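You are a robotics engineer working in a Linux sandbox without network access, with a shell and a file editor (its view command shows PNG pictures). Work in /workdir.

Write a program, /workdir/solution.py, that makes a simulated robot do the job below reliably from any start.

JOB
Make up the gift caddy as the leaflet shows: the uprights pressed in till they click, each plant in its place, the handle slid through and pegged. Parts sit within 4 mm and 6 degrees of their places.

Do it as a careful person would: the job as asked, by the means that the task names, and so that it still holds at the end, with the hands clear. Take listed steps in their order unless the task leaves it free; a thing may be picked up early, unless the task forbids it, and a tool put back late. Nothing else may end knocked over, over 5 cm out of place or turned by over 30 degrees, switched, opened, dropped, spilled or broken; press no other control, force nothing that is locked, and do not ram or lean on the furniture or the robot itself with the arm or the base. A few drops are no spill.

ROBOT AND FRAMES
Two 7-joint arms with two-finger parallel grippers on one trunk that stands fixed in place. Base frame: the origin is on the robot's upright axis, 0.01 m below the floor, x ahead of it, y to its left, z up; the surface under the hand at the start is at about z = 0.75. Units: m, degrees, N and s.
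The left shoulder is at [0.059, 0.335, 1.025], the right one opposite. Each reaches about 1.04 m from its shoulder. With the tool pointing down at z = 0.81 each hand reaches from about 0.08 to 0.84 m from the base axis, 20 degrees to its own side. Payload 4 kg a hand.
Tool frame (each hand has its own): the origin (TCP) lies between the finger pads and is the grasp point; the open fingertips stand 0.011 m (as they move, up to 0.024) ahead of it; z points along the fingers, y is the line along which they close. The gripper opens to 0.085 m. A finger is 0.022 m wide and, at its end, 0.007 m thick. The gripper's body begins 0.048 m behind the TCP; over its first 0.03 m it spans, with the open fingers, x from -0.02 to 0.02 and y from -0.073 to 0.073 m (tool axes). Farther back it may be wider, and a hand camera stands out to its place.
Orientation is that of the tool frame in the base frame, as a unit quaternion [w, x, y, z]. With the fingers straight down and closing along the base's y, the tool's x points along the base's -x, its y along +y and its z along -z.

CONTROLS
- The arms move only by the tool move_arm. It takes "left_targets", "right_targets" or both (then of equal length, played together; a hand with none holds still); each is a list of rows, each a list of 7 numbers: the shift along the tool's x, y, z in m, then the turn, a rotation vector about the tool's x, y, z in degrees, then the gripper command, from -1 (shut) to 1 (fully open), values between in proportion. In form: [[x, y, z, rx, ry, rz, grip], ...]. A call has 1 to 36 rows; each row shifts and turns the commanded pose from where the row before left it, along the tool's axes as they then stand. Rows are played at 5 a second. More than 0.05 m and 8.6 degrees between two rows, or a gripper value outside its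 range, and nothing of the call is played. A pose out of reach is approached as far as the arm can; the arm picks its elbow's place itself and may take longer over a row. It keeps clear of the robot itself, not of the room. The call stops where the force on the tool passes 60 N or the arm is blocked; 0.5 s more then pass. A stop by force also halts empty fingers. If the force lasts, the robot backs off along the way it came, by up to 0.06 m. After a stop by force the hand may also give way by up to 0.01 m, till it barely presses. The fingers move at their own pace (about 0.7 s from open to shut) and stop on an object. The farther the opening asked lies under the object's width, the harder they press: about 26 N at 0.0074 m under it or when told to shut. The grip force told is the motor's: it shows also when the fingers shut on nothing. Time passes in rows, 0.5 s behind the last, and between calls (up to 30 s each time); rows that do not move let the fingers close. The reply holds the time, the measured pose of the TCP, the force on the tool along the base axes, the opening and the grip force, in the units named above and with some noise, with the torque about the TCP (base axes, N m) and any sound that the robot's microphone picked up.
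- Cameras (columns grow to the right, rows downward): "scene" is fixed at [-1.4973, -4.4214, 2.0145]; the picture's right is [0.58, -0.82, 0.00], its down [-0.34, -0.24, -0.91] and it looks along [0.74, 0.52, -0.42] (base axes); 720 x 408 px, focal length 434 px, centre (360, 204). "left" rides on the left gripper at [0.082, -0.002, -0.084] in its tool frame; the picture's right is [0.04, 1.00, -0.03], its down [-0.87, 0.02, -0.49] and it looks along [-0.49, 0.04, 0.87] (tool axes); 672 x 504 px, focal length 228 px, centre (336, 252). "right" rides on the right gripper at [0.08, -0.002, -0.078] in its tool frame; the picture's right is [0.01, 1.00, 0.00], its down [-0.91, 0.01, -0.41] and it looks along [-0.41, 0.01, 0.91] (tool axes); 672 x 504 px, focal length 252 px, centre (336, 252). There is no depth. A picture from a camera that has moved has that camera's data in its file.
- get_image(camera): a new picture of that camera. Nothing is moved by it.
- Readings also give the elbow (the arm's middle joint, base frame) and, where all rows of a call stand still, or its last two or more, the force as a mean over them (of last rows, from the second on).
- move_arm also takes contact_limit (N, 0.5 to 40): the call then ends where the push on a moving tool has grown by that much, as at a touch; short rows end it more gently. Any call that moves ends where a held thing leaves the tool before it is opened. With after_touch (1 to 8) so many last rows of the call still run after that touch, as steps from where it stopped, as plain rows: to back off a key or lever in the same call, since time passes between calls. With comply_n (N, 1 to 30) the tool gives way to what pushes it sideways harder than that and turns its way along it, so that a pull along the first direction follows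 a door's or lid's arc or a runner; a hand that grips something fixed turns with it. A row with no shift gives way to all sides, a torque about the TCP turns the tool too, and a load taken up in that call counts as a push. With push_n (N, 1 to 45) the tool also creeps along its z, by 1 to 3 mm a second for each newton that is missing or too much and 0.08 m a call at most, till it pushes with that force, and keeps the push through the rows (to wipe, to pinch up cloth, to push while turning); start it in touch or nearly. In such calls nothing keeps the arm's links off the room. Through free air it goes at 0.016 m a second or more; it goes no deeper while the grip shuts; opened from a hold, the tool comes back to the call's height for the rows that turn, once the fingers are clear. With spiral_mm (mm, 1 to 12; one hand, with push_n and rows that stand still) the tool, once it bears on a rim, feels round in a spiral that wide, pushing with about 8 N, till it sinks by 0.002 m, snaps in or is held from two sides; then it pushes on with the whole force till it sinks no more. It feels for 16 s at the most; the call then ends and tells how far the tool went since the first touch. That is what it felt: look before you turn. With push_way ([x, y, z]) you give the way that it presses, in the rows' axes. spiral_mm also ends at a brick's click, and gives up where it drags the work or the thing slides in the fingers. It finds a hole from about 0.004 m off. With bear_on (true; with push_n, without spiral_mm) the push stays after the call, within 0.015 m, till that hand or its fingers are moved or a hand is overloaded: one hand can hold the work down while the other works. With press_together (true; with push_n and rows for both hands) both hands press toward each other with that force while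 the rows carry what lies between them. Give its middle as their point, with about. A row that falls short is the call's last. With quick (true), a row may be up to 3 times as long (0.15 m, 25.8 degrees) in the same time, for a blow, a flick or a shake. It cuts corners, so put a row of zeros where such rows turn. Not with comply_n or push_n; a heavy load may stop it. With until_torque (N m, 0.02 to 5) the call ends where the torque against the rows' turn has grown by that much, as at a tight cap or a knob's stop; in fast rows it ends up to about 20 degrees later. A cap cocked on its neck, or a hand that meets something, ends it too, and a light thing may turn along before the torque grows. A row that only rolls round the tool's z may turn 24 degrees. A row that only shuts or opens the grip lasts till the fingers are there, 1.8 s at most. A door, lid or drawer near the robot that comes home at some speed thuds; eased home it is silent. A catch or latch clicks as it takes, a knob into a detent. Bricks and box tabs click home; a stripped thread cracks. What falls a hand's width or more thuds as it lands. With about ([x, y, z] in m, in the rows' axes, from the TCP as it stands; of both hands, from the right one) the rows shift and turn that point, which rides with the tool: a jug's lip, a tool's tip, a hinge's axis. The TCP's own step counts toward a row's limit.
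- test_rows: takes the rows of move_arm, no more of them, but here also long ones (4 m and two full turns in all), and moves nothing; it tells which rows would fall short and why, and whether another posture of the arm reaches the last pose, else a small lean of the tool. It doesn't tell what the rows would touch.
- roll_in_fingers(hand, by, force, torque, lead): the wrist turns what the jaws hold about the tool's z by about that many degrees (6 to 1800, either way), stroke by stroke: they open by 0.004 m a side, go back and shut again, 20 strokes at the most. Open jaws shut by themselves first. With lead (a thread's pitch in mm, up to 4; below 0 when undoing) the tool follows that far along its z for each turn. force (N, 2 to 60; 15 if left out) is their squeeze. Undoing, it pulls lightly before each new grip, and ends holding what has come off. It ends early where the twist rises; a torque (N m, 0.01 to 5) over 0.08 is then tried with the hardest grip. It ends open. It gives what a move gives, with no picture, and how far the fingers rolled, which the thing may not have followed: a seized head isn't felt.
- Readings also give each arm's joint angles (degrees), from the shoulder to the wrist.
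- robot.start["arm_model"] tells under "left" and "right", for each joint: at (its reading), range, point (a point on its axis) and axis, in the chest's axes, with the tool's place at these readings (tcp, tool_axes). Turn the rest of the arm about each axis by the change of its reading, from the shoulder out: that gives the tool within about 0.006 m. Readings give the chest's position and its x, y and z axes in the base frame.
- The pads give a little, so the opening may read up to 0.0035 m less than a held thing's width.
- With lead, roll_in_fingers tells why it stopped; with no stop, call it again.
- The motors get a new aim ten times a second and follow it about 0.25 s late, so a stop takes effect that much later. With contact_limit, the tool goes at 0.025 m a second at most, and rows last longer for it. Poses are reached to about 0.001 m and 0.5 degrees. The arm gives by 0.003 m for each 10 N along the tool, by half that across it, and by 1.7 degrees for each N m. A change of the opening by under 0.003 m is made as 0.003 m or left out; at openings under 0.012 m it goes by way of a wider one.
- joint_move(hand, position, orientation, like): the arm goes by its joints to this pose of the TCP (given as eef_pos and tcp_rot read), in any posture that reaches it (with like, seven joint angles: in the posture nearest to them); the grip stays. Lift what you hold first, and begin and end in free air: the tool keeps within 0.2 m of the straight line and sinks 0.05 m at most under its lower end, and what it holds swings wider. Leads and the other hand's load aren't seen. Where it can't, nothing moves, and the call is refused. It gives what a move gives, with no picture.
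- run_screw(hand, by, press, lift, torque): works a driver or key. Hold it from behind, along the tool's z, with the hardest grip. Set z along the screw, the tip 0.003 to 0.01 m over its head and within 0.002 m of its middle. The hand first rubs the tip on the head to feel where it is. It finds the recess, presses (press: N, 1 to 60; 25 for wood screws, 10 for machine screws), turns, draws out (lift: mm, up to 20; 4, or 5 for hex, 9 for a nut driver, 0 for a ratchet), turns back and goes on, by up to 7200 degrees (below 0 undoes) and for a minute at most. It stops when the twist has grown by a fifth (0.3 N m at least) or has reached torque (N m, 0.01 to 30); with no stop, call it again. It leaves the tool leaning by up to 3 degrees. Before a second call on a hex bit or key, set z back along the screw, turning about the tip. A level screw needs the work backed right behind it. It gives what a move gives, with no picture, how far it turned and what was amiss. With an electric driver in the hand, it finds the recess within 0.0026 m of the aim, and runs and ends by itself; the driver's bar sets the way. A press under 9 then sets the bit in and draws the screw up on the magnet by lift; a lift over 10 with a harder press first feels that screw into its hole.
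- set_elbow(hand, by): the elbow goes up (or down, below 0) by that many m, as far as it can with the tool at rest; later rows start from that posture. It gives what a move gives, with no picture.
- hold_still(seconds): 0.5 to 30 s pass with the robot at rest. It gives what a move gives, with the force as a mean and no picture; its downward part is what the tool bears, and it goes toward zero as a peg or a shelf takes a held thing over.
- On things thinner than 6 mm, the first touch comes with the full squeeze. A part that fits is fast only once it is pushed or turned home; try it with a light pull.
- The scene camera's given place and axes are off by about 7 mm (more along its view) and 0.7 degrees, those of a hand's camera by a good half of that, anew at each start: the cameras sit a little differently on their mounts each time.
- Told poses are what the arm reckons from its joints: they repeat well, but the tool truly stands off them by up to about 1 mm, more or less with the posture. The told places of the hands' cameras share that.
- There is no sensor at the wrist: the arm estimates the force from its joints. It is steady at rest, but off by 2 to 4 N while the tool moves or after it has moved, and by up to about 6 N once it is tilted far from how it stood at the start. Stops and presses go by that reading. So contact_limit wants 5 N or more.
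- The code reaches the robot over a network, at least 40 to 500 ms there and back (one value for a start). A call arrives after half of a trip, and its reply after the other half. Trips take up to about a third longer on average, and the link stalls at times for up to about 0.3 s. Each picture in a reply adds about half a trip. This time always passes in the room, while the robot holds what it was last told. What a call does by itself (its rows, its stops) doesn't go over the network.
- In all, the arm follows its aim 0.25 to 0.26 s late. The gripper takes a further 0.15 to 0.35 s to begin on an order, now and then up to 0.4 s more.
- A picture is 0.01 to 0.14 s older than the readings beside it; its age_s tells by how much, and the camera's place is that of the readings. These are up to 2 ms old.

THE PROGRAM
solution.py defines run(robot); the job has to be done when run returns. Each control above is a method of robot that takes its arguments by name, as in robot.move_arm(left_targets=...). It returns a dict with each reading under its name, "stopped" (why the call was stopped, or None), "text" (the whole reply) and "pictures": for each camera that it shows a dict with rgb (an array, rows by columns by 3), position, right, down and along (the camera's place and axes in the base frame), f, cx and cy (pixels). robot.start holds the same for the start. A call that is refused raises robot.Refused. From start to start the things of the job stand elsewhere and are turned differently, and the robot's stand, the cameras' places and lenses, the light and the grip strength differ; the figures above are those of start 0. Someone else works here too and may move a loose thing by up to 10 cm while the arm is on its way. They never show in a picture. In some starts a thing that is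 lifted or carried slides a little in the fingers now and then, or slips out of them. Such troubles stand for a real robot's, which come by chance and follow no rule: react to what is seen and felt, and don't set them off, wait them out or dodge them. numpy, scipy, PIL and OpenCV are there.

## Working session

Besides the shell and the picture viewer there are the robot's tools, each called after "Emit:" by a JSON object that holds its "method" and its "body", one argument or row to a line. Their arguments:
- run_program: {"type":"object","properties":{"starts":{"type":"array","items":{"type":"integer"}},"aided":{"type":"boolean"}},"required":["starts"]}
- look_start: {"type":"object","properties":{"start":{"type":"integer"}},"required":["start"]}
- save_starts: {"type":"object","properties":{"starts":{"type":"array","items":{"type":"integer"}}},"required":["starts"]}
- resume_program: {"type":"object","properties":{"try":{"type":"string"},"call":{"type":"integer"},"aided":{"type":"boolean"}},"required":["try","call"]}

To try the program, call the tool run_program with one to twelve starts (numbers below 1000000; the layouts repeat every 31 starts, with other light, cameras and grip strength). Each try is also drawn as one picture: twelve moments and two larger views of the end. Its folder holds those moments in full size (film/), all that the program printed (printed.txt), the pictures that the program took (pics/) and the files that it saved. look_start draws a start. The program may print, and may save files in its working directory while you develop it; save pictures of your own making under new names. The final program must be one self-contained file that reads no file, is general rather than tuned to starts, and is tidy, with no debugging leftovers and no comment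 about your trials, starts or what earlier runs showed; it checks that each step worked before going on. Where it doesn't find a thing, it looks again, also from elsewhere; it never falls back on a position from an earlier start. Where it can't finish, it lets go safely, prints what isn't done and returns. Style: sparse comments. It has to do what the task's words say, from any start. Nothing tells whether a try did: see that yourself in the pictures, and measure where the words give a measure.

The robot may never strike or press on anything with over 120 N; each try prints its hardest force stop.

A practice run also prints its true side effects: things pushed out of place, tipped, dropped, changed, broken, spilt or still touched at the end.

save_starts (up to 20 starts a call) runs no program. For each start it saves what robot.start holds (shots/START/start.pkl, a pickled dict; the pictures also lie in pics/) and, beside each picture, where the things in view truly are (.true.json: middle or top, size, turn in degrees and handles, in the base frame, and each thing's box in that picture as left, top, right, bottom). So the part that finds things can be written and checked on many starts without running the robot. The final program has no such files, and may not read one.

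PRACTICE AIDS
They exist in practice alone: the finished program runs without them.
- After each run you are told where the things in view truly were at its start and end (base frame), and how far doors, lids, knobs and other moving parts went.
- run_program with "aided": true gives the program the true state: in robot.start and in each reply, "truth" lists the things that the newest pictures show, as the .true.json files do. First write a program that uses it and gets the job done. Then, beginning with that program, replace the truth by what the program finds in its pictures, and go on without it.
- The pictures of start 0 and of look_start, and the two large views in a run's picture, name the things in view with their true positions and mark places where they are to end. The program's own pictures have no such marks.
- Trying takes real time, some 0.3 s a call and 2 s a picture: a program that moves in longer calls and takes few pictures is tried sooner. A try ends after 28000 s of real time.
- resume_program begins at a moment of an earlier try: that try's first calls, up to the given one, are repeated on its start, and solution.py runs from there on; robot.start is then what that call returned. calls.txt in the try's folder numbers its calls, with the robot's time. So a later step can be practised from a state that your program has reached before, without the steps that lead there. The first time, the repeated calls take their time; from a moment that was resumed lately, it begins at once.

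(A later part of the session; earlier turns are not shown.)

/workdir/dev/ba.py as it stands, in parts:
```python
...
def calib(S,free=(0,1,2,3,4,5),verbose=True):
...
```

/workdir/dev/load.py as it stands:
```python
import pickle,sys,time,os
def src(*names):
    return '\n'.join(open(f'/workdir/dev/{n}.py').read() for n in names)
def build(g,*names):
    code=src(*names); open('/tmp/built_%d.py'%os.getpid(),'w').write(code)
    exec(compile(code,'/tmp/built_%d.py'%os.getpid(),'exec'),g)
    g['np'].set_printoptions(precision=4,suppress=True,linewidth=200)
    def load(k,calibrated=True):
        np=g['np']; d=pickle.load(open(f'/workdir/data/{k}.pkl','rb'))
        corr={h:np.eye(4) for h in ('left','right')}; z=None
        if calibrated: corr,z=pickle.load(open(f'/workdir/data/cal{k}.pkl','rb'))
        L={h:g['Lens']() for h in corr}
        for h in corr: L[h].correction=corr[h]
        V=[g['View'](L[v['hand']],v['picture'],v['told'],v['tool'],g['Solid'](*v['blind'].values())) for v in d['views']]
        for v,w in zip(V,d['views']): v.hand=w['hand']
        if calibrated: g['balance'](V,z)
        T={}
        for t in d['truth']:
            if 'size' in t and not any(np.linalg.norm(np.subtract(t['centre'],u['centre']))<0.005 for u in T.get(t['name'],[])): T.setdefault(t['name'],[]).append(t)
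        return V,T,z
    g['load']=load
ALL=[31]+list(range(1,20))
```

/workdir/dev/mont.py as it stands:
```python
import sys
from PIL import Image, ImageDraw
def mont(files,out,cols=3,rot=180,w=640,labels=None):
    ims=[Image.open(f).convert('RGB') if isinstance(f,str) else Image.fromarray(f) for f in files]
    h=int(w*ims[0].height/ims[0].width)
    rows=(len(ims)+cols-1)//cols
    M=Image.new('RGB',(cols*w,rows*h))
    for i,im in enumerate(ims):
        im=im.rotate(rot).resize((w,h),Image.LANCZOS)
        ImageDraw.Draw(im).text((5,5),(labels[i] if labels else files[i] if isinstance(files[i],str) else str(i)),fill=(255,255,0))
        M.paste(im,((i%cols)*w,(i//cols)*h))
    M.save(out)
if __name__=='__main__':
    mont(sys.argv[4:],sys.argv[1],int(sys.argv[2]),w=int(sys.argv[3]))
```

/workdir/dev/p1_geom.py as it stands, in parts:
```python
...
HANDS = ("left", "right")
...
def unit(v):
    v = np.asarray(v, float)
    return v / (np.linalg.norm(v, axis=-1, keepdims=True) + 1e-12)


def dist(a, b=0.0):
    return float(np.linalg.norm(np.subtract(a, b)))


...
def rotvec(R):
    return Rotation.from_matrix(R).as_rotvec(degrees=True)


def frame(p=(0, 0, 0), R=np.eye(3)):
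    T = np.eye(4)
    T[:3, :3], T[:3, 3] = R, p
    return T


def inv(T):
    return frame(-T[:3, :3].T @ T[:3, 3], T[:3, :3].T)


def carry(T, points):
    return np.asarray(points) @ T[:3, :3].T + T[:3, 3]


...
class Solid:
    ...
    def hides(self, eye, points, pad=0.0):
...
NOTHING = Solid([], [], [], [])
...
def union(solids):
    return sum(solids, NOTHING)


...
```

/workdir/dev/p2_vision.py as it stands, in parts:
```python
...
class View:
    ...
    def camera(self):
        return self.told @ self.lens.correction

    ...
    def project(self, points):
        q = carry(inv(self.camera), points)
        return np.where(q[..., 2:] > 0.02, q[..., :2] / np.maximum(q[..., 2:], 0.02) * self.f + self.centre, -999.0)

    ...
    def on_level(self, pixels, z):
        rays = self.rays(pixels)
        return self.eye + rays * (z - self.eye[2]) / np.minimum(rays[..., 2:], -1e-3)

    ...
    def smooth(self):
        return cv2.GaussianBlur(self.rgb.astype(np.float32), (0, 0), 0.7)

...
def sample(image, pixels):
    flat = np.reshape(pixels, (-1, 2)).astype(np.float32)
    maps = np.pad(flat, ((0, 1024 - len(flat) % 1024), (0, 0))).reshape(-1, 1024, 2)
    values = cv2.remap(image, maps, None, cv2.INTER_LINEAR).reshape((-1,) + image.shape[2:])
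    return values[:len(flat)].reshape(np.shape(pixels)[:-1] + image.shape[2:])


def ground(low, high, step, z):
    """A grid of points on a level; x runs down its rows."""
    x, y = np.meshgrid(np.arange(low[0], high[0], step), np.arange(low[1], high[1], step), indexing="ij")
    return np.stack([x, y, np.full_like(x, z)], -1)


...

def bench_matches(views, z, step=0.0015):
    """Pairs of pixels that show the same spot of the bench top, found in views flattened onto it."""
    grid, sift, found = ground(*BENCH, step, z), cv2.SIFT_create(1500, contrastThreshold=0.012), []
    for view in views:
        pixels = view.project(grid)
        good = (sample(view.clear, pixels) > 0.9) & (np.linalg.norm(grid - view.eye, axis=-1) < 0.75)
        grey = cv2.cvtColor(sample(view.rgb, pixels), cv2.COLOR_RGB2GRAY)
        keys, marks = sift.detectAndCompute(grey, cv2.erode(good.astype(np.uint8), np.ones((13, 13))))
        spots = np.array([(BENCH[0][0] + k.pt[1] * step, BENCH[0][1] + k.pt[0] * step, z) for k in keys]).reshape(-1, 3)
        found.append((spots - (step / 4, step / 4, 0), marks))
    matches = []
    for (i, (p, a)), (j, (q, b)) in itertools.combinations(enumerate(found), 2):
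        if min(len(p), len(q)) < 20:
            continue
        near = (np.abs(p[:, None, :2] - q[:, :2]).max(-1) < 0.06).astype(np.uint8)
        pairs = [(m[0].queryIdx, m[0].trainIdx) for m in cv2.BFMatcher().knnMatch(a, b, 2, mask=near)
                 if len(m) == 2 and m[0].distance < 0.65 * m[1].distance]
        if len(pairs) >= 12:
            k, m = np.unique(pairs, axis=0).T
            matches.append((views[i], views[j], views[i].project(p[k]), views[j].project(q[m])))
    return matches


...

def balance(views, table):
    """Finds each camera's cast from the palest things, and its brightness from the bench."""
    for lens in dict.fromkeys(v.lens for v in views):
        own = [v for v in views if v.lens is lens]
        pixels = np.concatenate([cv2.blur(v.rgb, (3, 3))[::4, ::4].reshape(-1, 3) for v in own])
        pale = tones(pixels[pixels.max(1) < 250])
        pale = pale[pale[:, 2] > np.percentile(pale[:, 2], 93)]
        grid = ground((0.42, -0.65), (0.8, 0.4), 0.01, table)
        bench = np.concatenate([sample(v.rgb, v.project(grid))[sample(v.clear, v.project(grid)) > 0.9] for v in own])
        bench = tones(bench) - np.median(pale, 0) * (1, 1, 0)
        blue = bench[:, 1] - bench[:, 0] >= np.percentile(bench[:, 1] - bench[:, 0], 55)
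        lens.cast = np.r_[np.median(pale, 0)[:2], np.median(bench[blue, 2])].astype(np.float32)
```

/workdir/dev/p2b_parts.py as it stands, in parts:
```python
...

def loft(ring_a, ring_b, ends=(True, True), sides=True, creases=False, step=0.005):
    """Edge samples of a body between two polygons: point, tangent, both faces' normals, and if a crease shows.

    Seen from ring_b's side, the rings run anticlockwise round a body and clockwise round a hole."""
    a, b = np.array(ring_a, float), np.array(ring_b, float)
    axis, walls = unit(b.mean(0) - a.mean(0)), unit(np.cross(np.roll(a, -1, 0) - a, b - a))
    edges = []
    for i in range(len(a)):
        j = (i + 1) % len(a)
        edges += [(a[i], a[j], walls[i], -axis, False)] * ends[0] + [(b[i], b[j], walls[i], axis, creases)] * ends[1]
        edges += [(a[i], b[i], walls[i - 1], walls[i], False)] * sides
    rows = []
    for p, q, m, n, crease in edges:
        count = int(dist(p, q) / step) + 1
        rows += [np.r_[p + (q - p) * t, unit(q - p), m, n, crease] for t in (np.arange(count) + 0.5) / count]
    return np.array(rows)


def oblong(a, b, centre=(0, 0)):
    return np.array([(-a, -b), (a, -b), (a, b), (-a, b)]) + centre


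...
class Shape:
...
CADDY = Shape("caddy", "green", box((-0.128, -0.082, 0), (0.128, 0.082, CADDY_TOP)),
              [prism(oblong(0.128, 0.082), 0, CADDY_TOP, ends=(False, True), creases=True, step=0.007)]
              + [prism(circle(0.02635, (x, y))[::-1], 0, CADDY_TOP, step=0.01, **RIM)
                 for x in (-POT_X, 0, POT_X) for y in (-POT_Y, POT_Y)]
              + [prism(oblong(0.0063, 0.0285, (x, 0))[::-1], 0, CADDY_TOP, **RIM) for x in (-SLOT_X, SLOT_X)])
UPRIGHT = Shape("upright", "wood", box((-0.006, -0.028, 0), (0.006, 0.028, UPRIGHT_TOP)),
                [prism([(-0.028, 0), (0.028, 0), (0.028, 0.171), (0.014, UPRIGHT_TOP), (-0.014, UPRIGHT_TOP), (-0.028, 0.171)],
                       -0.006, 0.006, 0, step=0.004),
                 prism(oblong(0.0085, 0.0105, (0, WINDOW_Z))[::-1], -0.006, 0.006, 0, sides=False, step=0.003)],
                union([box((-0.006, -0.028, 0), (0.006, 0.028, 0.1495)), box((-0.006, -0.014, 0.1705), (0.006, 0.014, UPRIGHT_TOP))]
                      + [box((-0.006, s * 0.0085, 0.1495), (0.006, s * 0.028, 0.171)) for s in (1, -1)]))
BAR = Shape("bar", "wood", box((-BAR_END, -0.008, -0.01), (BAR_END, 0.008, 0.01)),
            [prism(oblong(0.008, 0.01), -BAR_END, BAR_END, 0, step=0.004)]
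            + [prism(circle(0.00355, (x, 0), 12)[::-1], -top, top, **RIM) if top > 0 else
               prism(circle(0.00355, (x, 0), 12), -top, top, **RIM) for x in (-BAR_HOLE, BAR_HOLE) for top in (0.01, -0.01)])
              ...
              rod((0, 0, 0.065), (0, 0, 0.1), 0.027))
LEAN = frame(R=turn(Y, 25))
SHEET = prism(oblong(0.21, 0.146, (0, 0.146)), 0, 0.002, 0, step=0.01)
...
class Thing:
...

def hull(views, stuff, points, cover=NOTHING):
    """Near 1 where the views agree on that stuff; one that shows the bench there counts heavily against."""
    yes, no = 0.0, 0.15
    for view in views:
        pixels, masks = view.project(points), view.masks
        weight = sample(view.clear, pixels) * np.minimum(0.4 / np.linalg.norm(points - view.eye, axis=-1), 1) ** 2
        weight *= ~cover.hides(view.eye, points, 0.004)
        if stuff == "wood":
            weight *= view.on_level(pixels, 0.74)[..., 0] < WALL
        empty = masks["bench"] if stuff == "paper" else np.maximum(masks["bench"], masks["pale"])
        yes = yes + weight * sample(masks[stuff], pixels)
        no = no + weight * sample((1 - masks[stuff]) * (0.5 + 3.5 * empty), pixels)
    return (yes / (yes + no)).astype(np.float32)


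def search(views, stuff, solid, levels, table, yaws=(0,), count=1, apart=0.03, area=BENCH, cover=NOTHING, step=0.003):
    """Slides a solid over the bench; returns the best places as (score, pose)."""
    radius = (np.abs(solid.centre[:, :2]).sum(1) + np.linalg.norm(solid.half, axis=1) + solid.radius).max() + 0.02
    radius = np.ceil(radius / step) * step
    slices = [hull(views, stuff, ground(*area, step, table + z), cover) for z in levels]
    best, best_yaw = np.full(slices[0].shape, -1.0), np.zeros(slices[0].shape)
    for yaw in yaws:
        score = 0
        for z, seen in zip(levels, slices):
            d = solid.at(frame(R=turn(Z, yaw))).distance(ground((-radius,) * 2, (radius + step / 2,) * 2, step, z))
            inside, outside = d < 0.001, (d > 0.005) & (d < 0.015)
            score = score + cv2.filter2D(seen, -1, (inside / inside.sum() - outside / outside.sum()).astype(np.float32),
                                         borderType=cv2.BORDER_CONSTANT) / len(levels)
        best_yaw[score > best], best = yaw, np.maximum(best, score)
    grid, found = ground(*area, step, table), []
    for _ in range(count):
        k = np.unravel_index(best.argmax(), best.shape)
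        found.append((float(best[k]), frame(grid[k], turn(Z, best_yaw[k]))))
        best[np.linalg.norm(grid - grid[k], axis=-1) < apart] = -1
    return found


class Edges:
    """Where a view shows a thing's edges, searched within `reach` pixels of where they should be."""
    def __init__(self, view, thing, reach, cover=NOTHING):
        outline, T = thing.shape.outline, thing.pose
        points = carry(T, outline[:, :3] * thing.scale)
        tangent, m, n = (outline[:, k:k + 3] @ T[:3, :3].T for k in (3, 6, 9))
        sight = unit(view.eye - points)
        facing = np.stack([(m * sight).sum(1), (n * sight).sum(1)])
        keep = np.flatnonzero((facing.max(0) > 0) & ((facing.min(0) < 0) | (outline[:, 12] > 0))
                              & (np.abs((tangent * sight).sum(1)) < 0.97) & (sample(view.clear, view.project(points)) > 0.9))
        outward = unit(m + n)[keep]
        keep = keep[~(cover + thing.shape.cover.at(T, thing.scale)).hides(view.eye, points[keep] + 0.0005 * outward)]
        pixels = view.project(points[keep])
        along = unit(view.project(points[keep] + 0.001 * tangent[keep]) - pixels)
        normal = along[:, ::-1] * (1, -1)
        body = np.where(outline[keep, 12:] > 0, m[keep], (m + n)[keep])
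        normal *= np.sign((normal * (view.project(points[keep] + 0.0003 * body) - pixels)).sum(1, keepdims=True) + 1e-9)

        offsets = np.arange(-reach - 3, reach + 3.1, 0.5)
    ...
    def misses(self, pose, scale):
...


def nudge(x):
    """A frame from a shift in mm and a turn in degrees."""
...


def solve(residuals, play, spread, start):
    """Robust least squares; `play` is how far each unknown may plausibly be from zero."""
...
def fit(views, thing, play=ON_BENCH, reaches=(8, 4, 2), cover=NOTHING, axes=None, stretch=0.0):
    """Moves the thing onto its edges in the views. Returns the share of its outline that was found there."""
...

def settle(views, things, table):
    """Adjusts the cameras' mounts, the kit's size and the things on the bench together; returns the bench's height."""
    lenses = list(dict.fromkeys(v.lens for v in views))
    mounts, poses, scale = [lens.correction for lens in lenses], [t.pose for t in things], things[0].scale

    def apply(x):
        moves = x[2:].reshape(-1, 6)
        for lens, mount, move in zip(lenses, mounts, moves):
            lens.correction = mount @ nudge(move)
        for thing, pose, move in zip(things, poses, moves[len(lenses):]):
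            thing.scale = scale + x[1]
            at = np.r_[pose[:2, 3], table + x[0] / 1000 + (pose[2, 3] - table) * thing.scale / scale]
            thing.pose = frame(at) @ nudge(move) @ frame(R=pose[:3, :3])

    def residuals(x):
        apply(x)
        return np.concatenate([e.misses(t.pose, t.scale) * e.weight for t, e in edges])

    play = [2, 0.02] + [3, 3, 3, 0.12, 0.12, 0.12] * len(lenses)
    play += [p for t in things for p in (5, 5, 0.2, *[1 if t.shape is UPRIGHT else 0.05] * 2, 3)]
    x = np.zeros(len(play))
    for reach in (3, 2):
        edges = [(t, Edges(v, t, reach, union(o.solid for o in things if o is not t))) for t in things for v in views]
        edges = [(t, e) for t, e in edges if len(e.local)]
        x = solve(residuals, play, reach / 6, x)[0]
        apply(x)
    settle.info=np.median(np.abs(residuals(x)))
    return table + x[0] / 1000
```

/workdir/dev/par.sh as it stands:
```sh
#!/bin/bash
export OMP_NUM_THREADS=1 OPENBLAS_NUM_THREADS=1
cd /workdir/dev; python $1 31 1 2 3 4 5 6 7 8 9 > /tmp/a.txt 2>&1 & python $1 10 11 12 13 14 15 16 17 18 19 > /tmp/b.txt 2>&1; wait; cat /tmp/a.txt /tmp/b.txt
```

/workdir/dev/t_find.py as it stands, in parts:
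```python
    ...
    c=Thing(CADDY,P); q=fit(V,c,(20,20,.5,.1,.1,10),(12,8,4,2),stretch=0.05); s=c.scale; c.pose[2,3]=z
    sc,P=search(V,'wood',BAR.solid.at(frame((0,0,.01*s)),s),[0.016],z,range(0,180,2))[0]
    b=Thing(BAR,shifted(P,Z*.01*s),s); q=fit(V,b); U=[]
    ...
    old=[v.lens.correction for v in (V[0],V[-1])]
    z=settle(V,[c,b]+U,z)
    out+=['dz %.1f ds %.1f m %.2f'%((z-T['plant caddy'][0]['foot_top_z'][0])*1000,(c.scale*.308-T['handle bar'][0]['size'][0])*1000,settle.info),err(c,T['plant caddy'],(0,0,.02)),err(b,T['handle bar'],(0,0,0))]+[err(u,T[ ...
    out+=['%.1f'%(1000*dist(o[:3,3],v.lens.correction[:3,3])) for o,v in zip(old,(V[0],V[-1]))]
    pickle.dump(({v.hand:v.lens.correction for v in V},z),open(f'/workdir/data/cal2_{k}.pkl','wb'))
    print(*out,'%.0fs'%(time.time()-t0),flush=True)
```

View /workdir/pics/m.png

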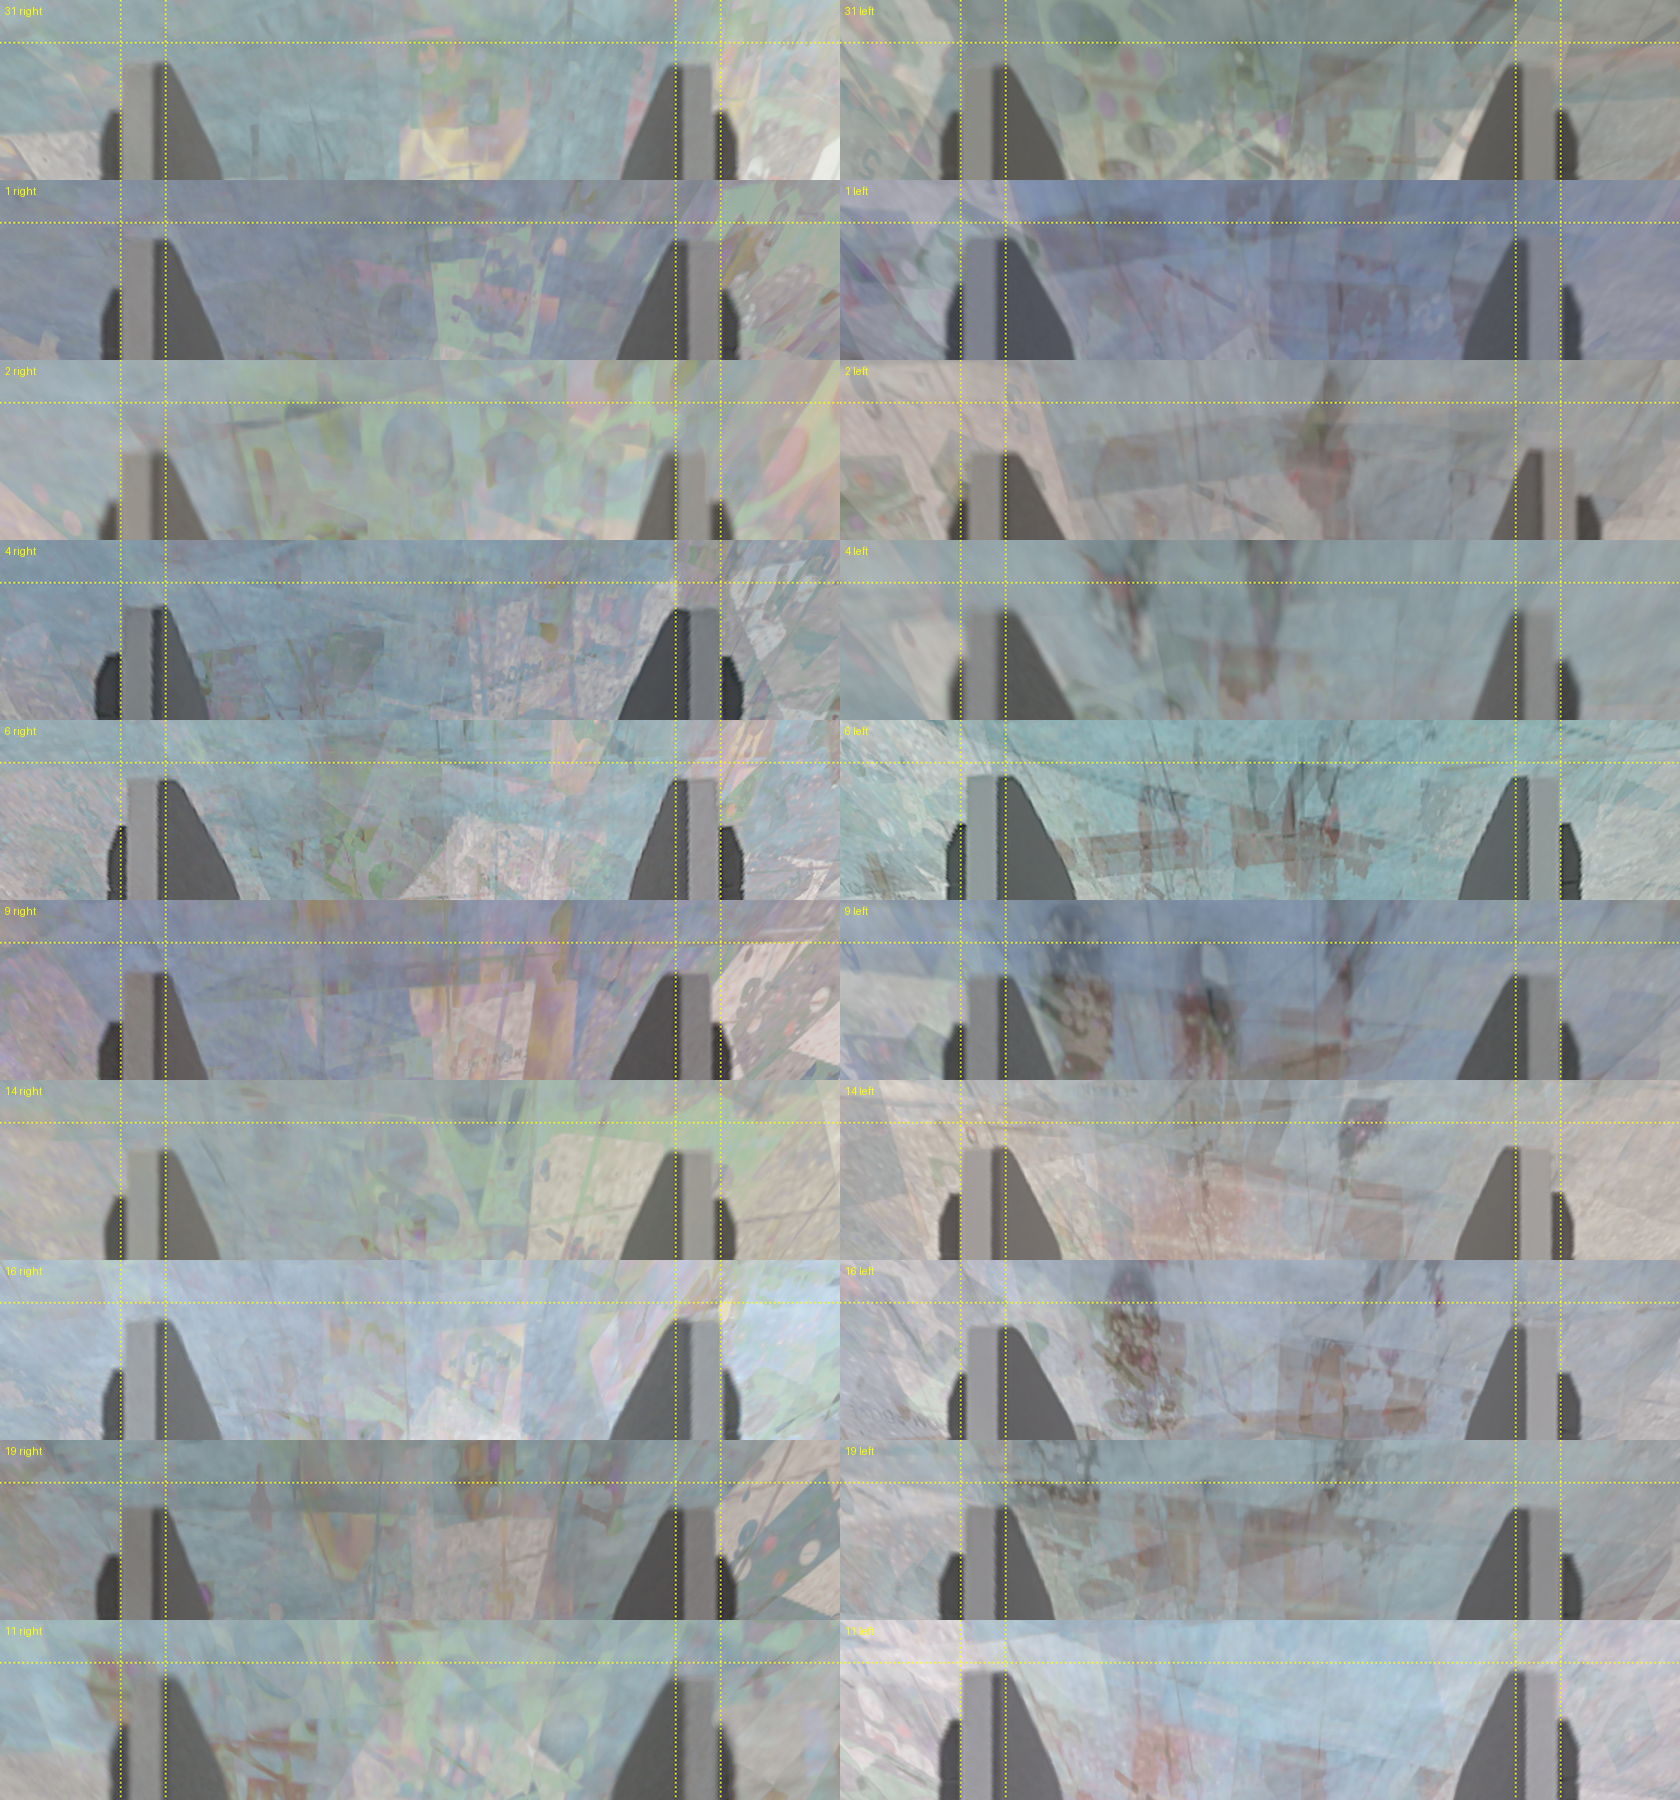

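```bash
cd /workdir/dev && cat > t_sift.py <<'E'
import pickle,sys
from ba import *
cv2.setNumThreads(1)
for k in sys.argv[1:]:
    d=pickle.load(open(f'/workdir/data/{k}.pkl','rb')); C={}
    for h in ('right','left'):
        c=calib([v['picture'] for v in d['views'] if v['hand']==h],verbose=False)
        T=np.eye(4); T[:3,:3]=Rot.from_rotvec(c[3:6]).as_matrix(); T[:3,3]=c[:3]; C[h]=T
    pickle.dump(C,open(f'/workdir/data/sift{k}.pkl','wb'))
E
./par.sh t_sift.py
cat > t_fing2.py <<'E'
from load import *
build(globals(),'p1_geom','p2_vision','p2b_parts','p3_arm')
acc=[]
for k in ALL:
    V,T,z=load(k); C=pickle.load(open(f'/workdir/data/sift{k}.pkl','rb'))
    for h in ('right','left'):
        W=[v for v in V if v.hand==h]; W[0].lens.correction=C[h]
        y,zz=np.meshgrid(np.arange(-0.07,0.07,0.0001),np.arange(0.014,-0.05,-0.0001))
        P=np.stack([np.full_like(y,0.011),y,zz],-1)
        im=np.median([sample(v.rgb,v.project(carry(v.tool,P))) for v in W],0)
        acc.append((im/np.median(im)*110).clip(0,255).astype(np.uint8))
im=np.median(acc,0); im=(255*(im/255)**0.6).astype(np.uint8)
for yy in np.arange(-.06,.061,.01): im[::4,int(round((yy+.07)/.0001))]=(255,255,0)
for zz in np.arange(-.04,.011,.01): im[int(round((.014-zz)/.0001)),::4]=(255,255,0)
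cv2.imwrite('/workdir/pics/a.png',im[...,::-1])
E
python t_fing2.py
```

```text
(no output)
```

View /workdir/pics/a.png

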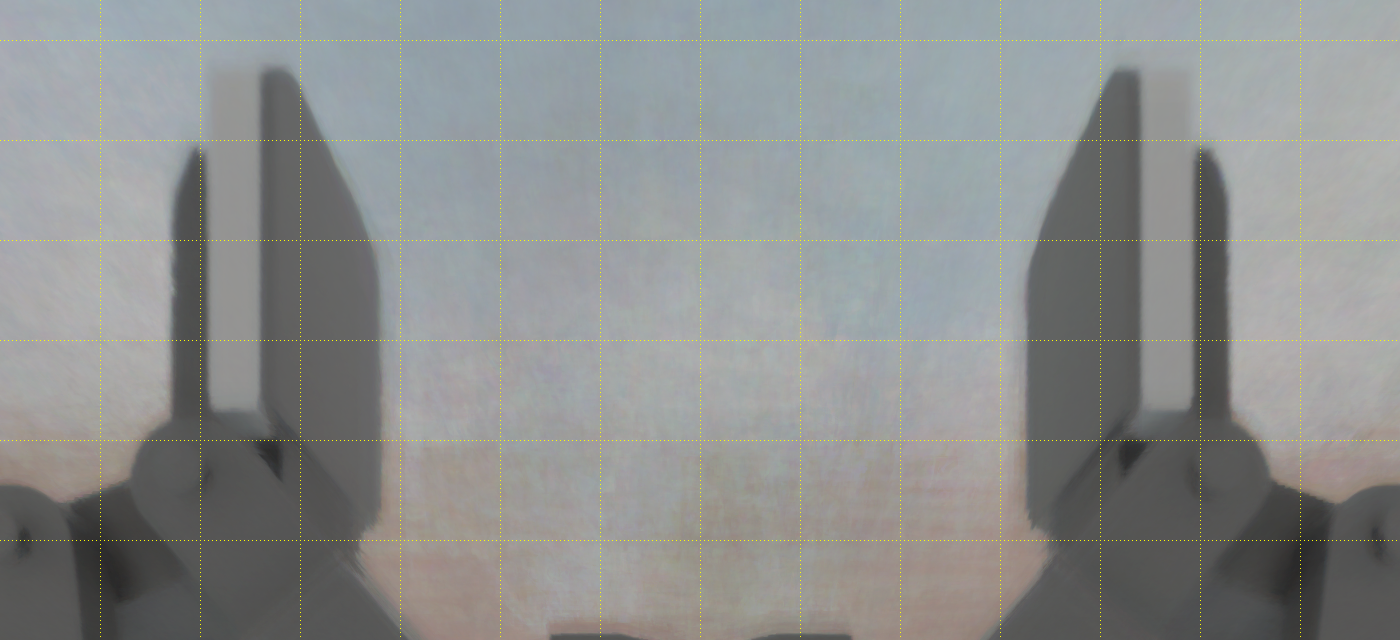

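```bash
cd /workdir/dev && python - <<'E'
s=open('p2b_parts.py').read()
a=s.index("def loft"); b=s.index("def oblong")
s=s[:a]+'''def edge(p, q, m, n, crease, step):
    """Samples of an edge: point, tangent, both faces' normals, and whether it shows even as a mere crease."""
    count, span = int(dist(p, q) / step) + 1, np.subtract(q, p)
    return [np.r_[p + span * t, unit(span), m, n, crease] for t in (np.arange(count) + 0.5) / count]


def loft(ring_a, ring_b, ends=(True, True), sides=True, creases=False, step=0.005):
    """The edges between two polygons. Seen from ring_b's side they run anticlockwise round a body, clockwise round a hole."""
    a, b = np.array(ring_a, float), np.array(ring_b, float)
    axis, walls = unit(b.mean(0) - a.mean(0)), unit(np.cross(np.roll(a, -1, 0) - a, b - a))
    rows = []
    for i in range(len(a)):
        rows += edge(a[i - 1], a[i], walls[i - 1], -axis, False, step) * ends[0]
        rows += edge(b[i - 1], b[i], walls[i - 1], axis, creases, step) * ends[1]
        rows += edge(a[i], b[i], walls[i - 1], walls[i], False, step) * sides
    return np.array(rows)


'''+s[b:]
s=s.replace('''LEAN = frame''','''PADS = Shape("pads", "plant", NOTHING, [
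    edge(np.multiply(p, (1, s, 1)), np.multiply(q, (1, s, 1)), np.multiply(m, (1, s, 1)), X, True, 0.0008)
    for s in (1, -1) for p, q, m in [((0.011, 0.0440, -0.025), (0.011, 0.0440, 0.004), Y),
                                     ((0.011, 0.0494, -0.025), (0.011, 0.0494, -0.004), -Y),
                                     ((0.011, 0.0452, -0.0271), (0.011, 0.0482, -0.0271), Z),
                                     ((-0.011, 0.0425, -0.02), (-0.011, 0.0425, 0.005), -Y),
                                     ((-0.006, 0.0425, 0.0096), (0.006, 0.0425, 0.0096), Z)]])
LEAN = frame''')
s=s.replace('''& (np.abs((tangent * sight).sum(1)) < 0.97) & (sample(view.clear, view.project(points)) > 0.9))''','''& (np.abs((tangent * sight).sum(1)) < 0.97)
                              & ((sample(view.clear, view.project(points)) > 0.9) | (thing.shape is PADS)))''')
open('p2b_parts.py','w').write(s)
E
cat > t_fing3.py <<'E'
from load import *
build(globals(),'p1_geom','p2_vision','p2b_parts','p3_arm')
R=[]
for k in ALL:
    V,T,z=load(k); C=pickle.load(open(f'/workdir/data/sift{k}.pkl','rb'))
    for h in ('right','left'):
        W=[v for v in V if v.hand==h]; W[0].lens.correction=C[h]; E=[]
        for reach in (14,6,3,2):
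            if reach==14: x=np.zeros(3); M=C[h]
            E=[(v,Edges(v,Thing(PADS,v.tool),reach)) for v in W]
            def res(x):
                W[0].lens.correction=M@nudge(np.r_[x,0,0,0]); return np.concatenate([e.misses(v.tool,1)*e.weight for v,e in E])
            x,d=solve(res,[5,5,5],reach/6,x); res(x)
        r=np.concatenate([e.misses(v.tool,1) for v,e in E]); L=np.concatenate([e.local for v,e in E])
        g=[np.abs(np.abs(L[:,1])-.044)<1e-5,np.abs(np.abs(L[:,1])-.0494)<1e-5,np.abs(L[:,2]+.0271)<1e-5,L[:,0]<-.0109,np.abs(L[:,2]-.0096)<1e-5]
        t=(inv(W[0].tool)@W[0].told@M)[:3,:3]@x
        R.append(np.r_[t,[np.median(r[m]) for m in g],np.median(np.abs(r))]); 
R=np.array(R); print(R[:,:3].T.round(1)); print(np.median(R,0).round(2),R.std(0).round(2))
E
python t_fing3.py
```

```text
[[ 0.1  1.  -0.1 -0.6 -0.2 -0.2  0.2 -0.   0.5 -0.2 -0.2 -0.3 -0.7  0.4 -0.   0.2 -0.2 -0.3  0.3  0.5 -0.1 -0.   0.3 -0.5 -0.2  0.6 -0.4 -0.2  0.2  0.3 -0.1 -1.3 -0.4 -0.3 -0.4 -0.8  0.1 -0.1 -0.5
  -0.1]
 [-0.  -0.4  0.1  0.4 -0.7 -0.7  0.1 -0.1  0.1  0.5  0.   0.1  0.  -0.8  0.   0.  -0.  -0.1 -0.3 -0.4  0.2 -0.4 -0.1  0.1  0.1 -0.1 -0.2 -0.5 -0.2 -0.3  0.6  2.1 -0.3  0.4 -0.5  0.5  0.3  0.1 -0.3
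   0.7]
 [-1.  -0.8 -0.4 -1.1  0.2  8.9 -2.2 -2.3  0.1  0.1  1.1  0.  -0.8 -1.9 -0.5  0.1 -1.4 -0.7  2.2  2.4  2.7 -2.  -2.4 -1.2 -0.5 -1.5 -0.1  0.8  0.8  1.9 -2.4  0.9 -0.  -0.9 -0.1 -2.4 -0.5 -0.3 -1.4
  -0.2]]
[-0.14 -0.01 -0.45 -0.09 -0.38  0.69  0.37 -0.17  0.25] [0.41 0.48 1.95 0.04 0.17 0.39 0.14 0.06 0.04]
```

```bash
cd /workdir/dev && python - <<'E'
s=open('p2_vision.py').read()
a=s.index("def bench_matches"); b=s.index("def balance")
s=s[:a]+s[b:]
open('p2_vision.py','w').write(s)
s=open('p2b_parts.py').read()
s=s.replace("0.0494","0.04925").replace("-0.0271","-0.0274").replace("(-0.011, 0.0425, -0.02), (-0.011, 0.0425, 0.005)","(-0.011, 0.0426, -0.02), (-0.011, 0.0426, 0.005)").replace("0.0425, 0.0096","0.0426, 0.0098")
s=s.replace("X, True, 0.0008)","X, True, 0.0015)")
a=s.index("def settle")
s=s[:a]+'''def find_mount(views):
    """Shifts a camera till the open fingers are where it sees them."""
    view, ticks = views[0], np.arange(-0.015, 0.0151, 0.001)
    grey = cv2.GaussianBlur(np.median([v.smooth.mean(-1) for v in views], 0), (0, 0), 1.2)
    shifts = np.array(list(itertools.product(ticks[5:-5], ticks[5:-5], ticks)))
    contrast = 0
    for side in (1, -1):
        points = carry(view.tool, PADS.outline[:, :3] + side * 0.001 * PADS.outline[:, 6:9])
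        contrast += side * np.log(sample(grey, view.project(points - (shifts @ view.camera[:3, :3].T)[:, None])) + 4).sum(1)
    view.lens.correction = view.lens.correction @ frame(shifts[contrast.argmax()])


def settle(views, things, table, reaches):
    """Adjusts the cameras' mounts, the kit's size and the things on the bench together; returns the bench's height."""
    lenses = list(dict.fromkeys(v.lens for v in views))
    mounts, poses, scale = [lens.correction for lens in lenses], [t.pose for t in things], things[0].scale

    def apply(x):
        moves = x[2:].reshape(-1, 6)
        for lens, mount, move in zip(lenses, mounts, moves):
            lens.correction = mount @ nudge(move)
        for thing, pose, move in zip(things, poses, moves[len(lenses):]):
            thing.scale = scale + x[1]
            at = np.r_[pose[:2, 3], table + x[0] / 1000 + (pose[2, 3] - table) * thing.scale / scale]
            thing.pose = frame(at) @ nudge(move) @ frame(R=pose[:3, :3])

    def residuals(x):
        apply(x)
        return np.concatenate([e.misses(t.pose, t.scale) * e.weight for t, e in edges])

    play = [5, 0.03] + [3, 3, 3, 0.5, 0.5, 0.5] * len(lenses)
    play += [p for t in things for p in (5, 5, 0.1, *[1 if t.shape is UPRIGHT else 0.03] * 2, 3)]
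    x = np.zeros(len(play))
    for reach in reaches:
        edges = [(t, Edges(v, t, reach, union(o.solid for o in things if o is not t))) for t in things for v in views]
        edges += [(t, Edges(v, t, min(reach, 4))) for v in views for t in [Thing(PADS, v.tool)]]
        edges = [(t, e) for t, e in edges if len(e.local)]
        x = solve(residuals, play, reach / 6, x)[0]
        apply(x)
    settle.info=np.median(np.abs(residuals(x)))
    return table + x[0] / 1000
'''
open('p2b_parts.py','w').write(s)
s=open('t_find.py').read()
a=s.index("    V,T,z=load(k)"); b=s.index("    sc,P=search(V,'wood',BAR")
s=s[:a]+'''    V,T,z=load(k,False); t0=time.time(); out=[str(k)]; z=0.745; balance(V,z)
    for h in HANDS: find_mount([v for v in V if v.hand==h])
    sc,P=search(V,'green',CADDY.solid,[0.037],z,range(0,180,4),step=0.004)[0]
    c=Thing(CADDY,P); q=fit(V,c,(20,20,10,.03,.03,10),(14,8),stretch=0.05); z=settle(V,[c],c.pose[2,3],(8,4,2)); s=c.scale
'''+s[b:]
s=s.replace("z=settle(V,[c,b]+U,z)","z=settle(V,[c,b]+U,z,(3,2))").replace("cal2_{k}","cal{k}")
s=s.replace("""    out+=['%.1f'%(1000*dist(o[:3,3],v.lens.correction[:3,3])) for o,v in zip(old,(V[0],V[-1]))]""","""    C=pickle.load(open(f'/workdir/data/sift{k}.pkl','rb'))
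    out+=['%.1f/%.2f'%(1000*dist(C[v.hand][:3,3],v.lens.correction[:3,3]),dist(rotvec((inv(C[v.hand])@v.lens.correction)[:3,:3]))) for v in (V[0],V[-1])]""").replace("U[:4]]","U[:3]]")
open('t_find.py','w').write(s)
E
./par.sh t_find.py
```

```text
31 0.74/0.39 0.70/0.32 0.41/0.30 dz -0.3 ds -0.3 m 0.19 (-0.1 0.5 -0.6 -0.0) (-0.5 -0.6 0.3 0.0) (-0.5 -0.2 0.3 0.0) (0.4 -0.1 0.1 -0.3) 1.1/0.08 1.4/0.20 6s
1 0.72/0.41 0.71/0.37 0.37/0.27 dz 0.5 ds -0.3 m 0.18 (0.1 0.4 1.2 -0.4) (-0.5 0.0 0.5 -0.3) (-0.6 -0.2 1.2 -0.5) (0.2 0.1 1.2 0.6) 0.6/0.02 1.7/0.20 5s
2 0.67/0.36 0.64/0.33 0.34/0.24 dz -1.4 ds 0.8 m 0.29 (-0.3 0.3 -2.0 -0.2) (-0.8 0.1 -1.8 -0.2) (-1.6 -0.6 -0.4 -0.1) (-1.3 -0.3 -0.5 0.3) 1.2/0.24 8.4/0.42 6s
3 0.79/0.36 0.68/0.37 0.34/0.28 dz 1.2 ds -0.4 m 0.16 (0.2 -0.3 1.2 -0.3) (0.2 0.1 0.6 0.1) (-0.2 0.1 1.0 0.3) (-0.3 0.7 1.0 0.3) 2.2/0.05 2.3/0.06 5s
4 0.68/0.44 0.65/0.49 0.36/0.27 dz -0.6 ds -0.0 m 0.25 (-0.8 0.8 -0.8 0.2) (-0.7 1.4 -0.3 -0.4) (-0.8 0.3 -0.8 -0.2) (-1.6 0.1 -0.8 -0.1) 0.4/0.08 1.4/0.43 5s
5 0.75/0.46 0.69/0.43 0.35/0.31 dz 0.5 ds 0.0 m 0.20 (0.9 -0.2 0.8 0.3) (0.6 -0.5 0.3 0.5) (0.9 0.2 0.4 -0.4) (1.1 -0.8 0.5 -0.4) 0.9/0.08 0.3/0.07 5s
6 0.74/0.27 0.55/0.32 0.54/0.28 dz 0.7 ds -0.5 m 0.18 (-0.9 0.1 -0.1 0.4) (-0.8 0.0 0.5 0.4) (-0.5 0.3 0.5 0.5) (-2.4 5.0 0.7 15.0) 1.0/0.08 2.0/0.17 5s
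7 0.81/0.37 0.72/0.40 0.41/0.25 dz -0.1 ds -0.4 m 0.14 (-0.1 0.2 0.5 -0.2) (-0.1 0.7 0.5 0.4) (0.1 1.0 -0.0 0.5) (-0.3 1.2 -0.2 0.5) 0.4/0.01 0.2/0.03 5s
8 0.78/0.38 0.74/0.36 0.45/0.31 dz 0.7 ds -0.8 m 0.16 (0.2 -0.4 0.9 0.3) (0.2 -0.7 0.8 -0.2) (-0.4 -0.1 0.7 -0.6) (0.3 -0.2 0.8 -0.2) 1.7/0.03 0.8/0.10 5s
9 0.79/0.34 0.74/0.37 0.37/0.28 dz 0.6 ds 0.5 m 0.21 (0.8 1.1 -0.2 -0.1) (0.4 1.7 0.3 -0.2) (0.9 1.4 0.6 -0.7) (0.5 1.3 0.5 -0.4) 2.1/0.11 2.2/0.13 6s
10 0.40/0.32 0.36/0.30 0.34/0.26 dz 1.4 ds -0.8 m 0.25 (0.6 1.3 1.7 0.2) (0.1 1.3 2.2 -0.3) (2.5 12.5 1.4 -25.3) (4.3 -10.2 1.5 33.7) 2.7/0.10 2.2/0.12 6s
11 0.70/0.42 0.65/0.39 0.42/0.27 dz 1.7 ds -1.4 m 0.28 (-1.3 1.0 1.0 0.6) (-0.9 0.4 1.1 -0.1) (-0.1 1.3 1.1 0.5) (-0.5 1.3 1.2 0.1) 2.4/0.11 1.5/0.07 6s
12 0.78/0.49 0.68/0.46 0.40/0.31 dz 0.9 ds -0.6 m 0.15 (-0.3 1.3 0.5 0.5) (-0.6 0.8 0.4 -0.1) (-0.9 0.6 0.5 -0.8) (-0.5 0.6 0.3 0.1) 0.6/0.04 1.9/0.05 6s
13 0.74/0.46 0.67/0.44 0.37/0.27 dz 0.8 ds -0.5 m 0.18 (-1.3 -0.5 1.2 -0.1) (-0.5 0.3 1.3 0.1) (-1.1 -0.1 0.5 0.9) (-0.8 -0.4 0.6 0.3) 0.7/0.06 1.0/0.13 5s
14 0.75/0.51 0.72/0.46 0.41/0.28 dz 1.9 ds -1.8 m 0.20 (-1.8 0.6 1.9 -0.1) (-1.0 0.1 2.3 0.4) (-0.9 1.2 1.0 0.4) (-0.6 1.0 1.1 0.2) 0.8/0.08 2.3/0.26 5s
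15 0.75/0.50 0.71/0.48 0.40/0.30 dz 2.0 ds -0.9 m 0.22 (0.6 0.5 2.2 0.3) (0.2 0.6 2.0 0.3) (1.2 -0.1 2.2 -0.4) (0.2 -0.1 2.3 -0.3) 2.6/0.10 3.1/0.29 5s
16 0.80/0.41 0.74/0.39 0.47/0.25 dz -0.2 ds 0.3 m 0.16 (-0.1 -0.5 -0.3 0.4) (0.0 -0.6 0.3 -0.3) (-0.3 -0.4 0.4 -0.2) (0.2 -0.2 0.4 -0.2) 0.8/0.12 1.1/0.11 5s
17 0.77/0.42 0.74/0.46 0.35/0.29 dz 1.3 ds -0.3 m 0.19 (0.6 -0.8 1.0 -0.1) (0.2 -0.4 1.2 0.0) (0.2 -1.1 0.8 -0.0) (-0.1 -0.7 0.7 0.2) 0.8/0.06 2.6/0.16 5s
18 0.73/0.38 0.64/0.36 0.32/0.24 dz 1.1 ds -0.3 m 0.21 (-0.2 -1.2 0.2 -0.2) (-0.1 -0.3 0.9 -0.5) (0.3 -0.6 1.1 -0.4) (-0.3 -0.5 1.1 0.5) 0.8/0.04 0.3/0.06 5s
19 0.79/0.47 0.65/0.44 0.35/0.27 dz 0.1 ds -0.1 m 0.18 (0.1 0.4 -0.6 -0.1) (-0.0 0.3 0.1 0.5) (0.0 -0.4 -0.1 0.4) (0.0 -0.3 -0.1 0.5) 1.9/0.12 1.3/0.24 6s
```

```bash
cd /workdir/dev && python - <<'E'
s=open('p2b_parts.py').read()
s=s.replace("-0.0274","-0.0268").replace("0.0426, 0.0098","0.0426, 0.0104")
a=s.index("def hull"); b=s.index("def search")
s=s[:a]+'''def hull(views, stuff, points, cover=NOTHING):
    """Near 1 where the views agree on that stuff and none looks through to the bench."""
    yes, seen, solid = 0.0, 0.1, 1.0
    for view in views:
        pixels, masks = view.project(points), view.masks
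        weight = sample(view.clear, pixels) * np.minimum(0.55 / np.linalg.norm(points - view.eye, axis=-1), 1) ** 2
        weight *= ~cover.hides(view.eye, points, 0.004)
        if stuff == "wood":
            weight *= view.on_level(pixels, 0.74)[..., 0] < WALL
        others = {"paper": ["bench"], "wood": ["bench", "pale", "green"]}.get(stuff, ["bench", "pale"])
        yes, seen = yes + weight * sample(masks[stuff], pixels), seen + weight
        solid = solid * (1 - 0.6 * weight * sample(np.max([masks[o] for o in others], 0) * (1 - masks[stuff]), pixels))
    return (solid * np.minimum(1.3 * yes / seen, 1)).astype(np.float32)


'''+s[b:]
open('p2b_parts.py','w').write(s)
E
cat > t_slice.py <<'E'
from load import *
from mont import mont
build(globals(),'p1_geom','p2_vision','p2b_parts','p3_arm')
ims=[];lab=[]
for k in map(int,sys.argv[1:]):
    V,T,z=load(k)
    for st,zs in (('wood',(.016,.09,.17)),('plant',(.015,.045,.085)),(None,(('red',.035),('paper',.02),('green',.037)))):
        im=np.stack([hull(V,*( (st,ground(*BENCH,.003,z+h)) if st else (h[0],ground(*BENCH,.003,z+h[1])))) for h in zs],-1)
        ims.append((im*255).astype(np.uint8)); lab.append(f'{k} {st}')
mont(ims,'/workdir/pics/m.png',3,w=600,labels=lab)
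E
python t_slice.py 10 6 3 12 18
```

```text
(no output)
```

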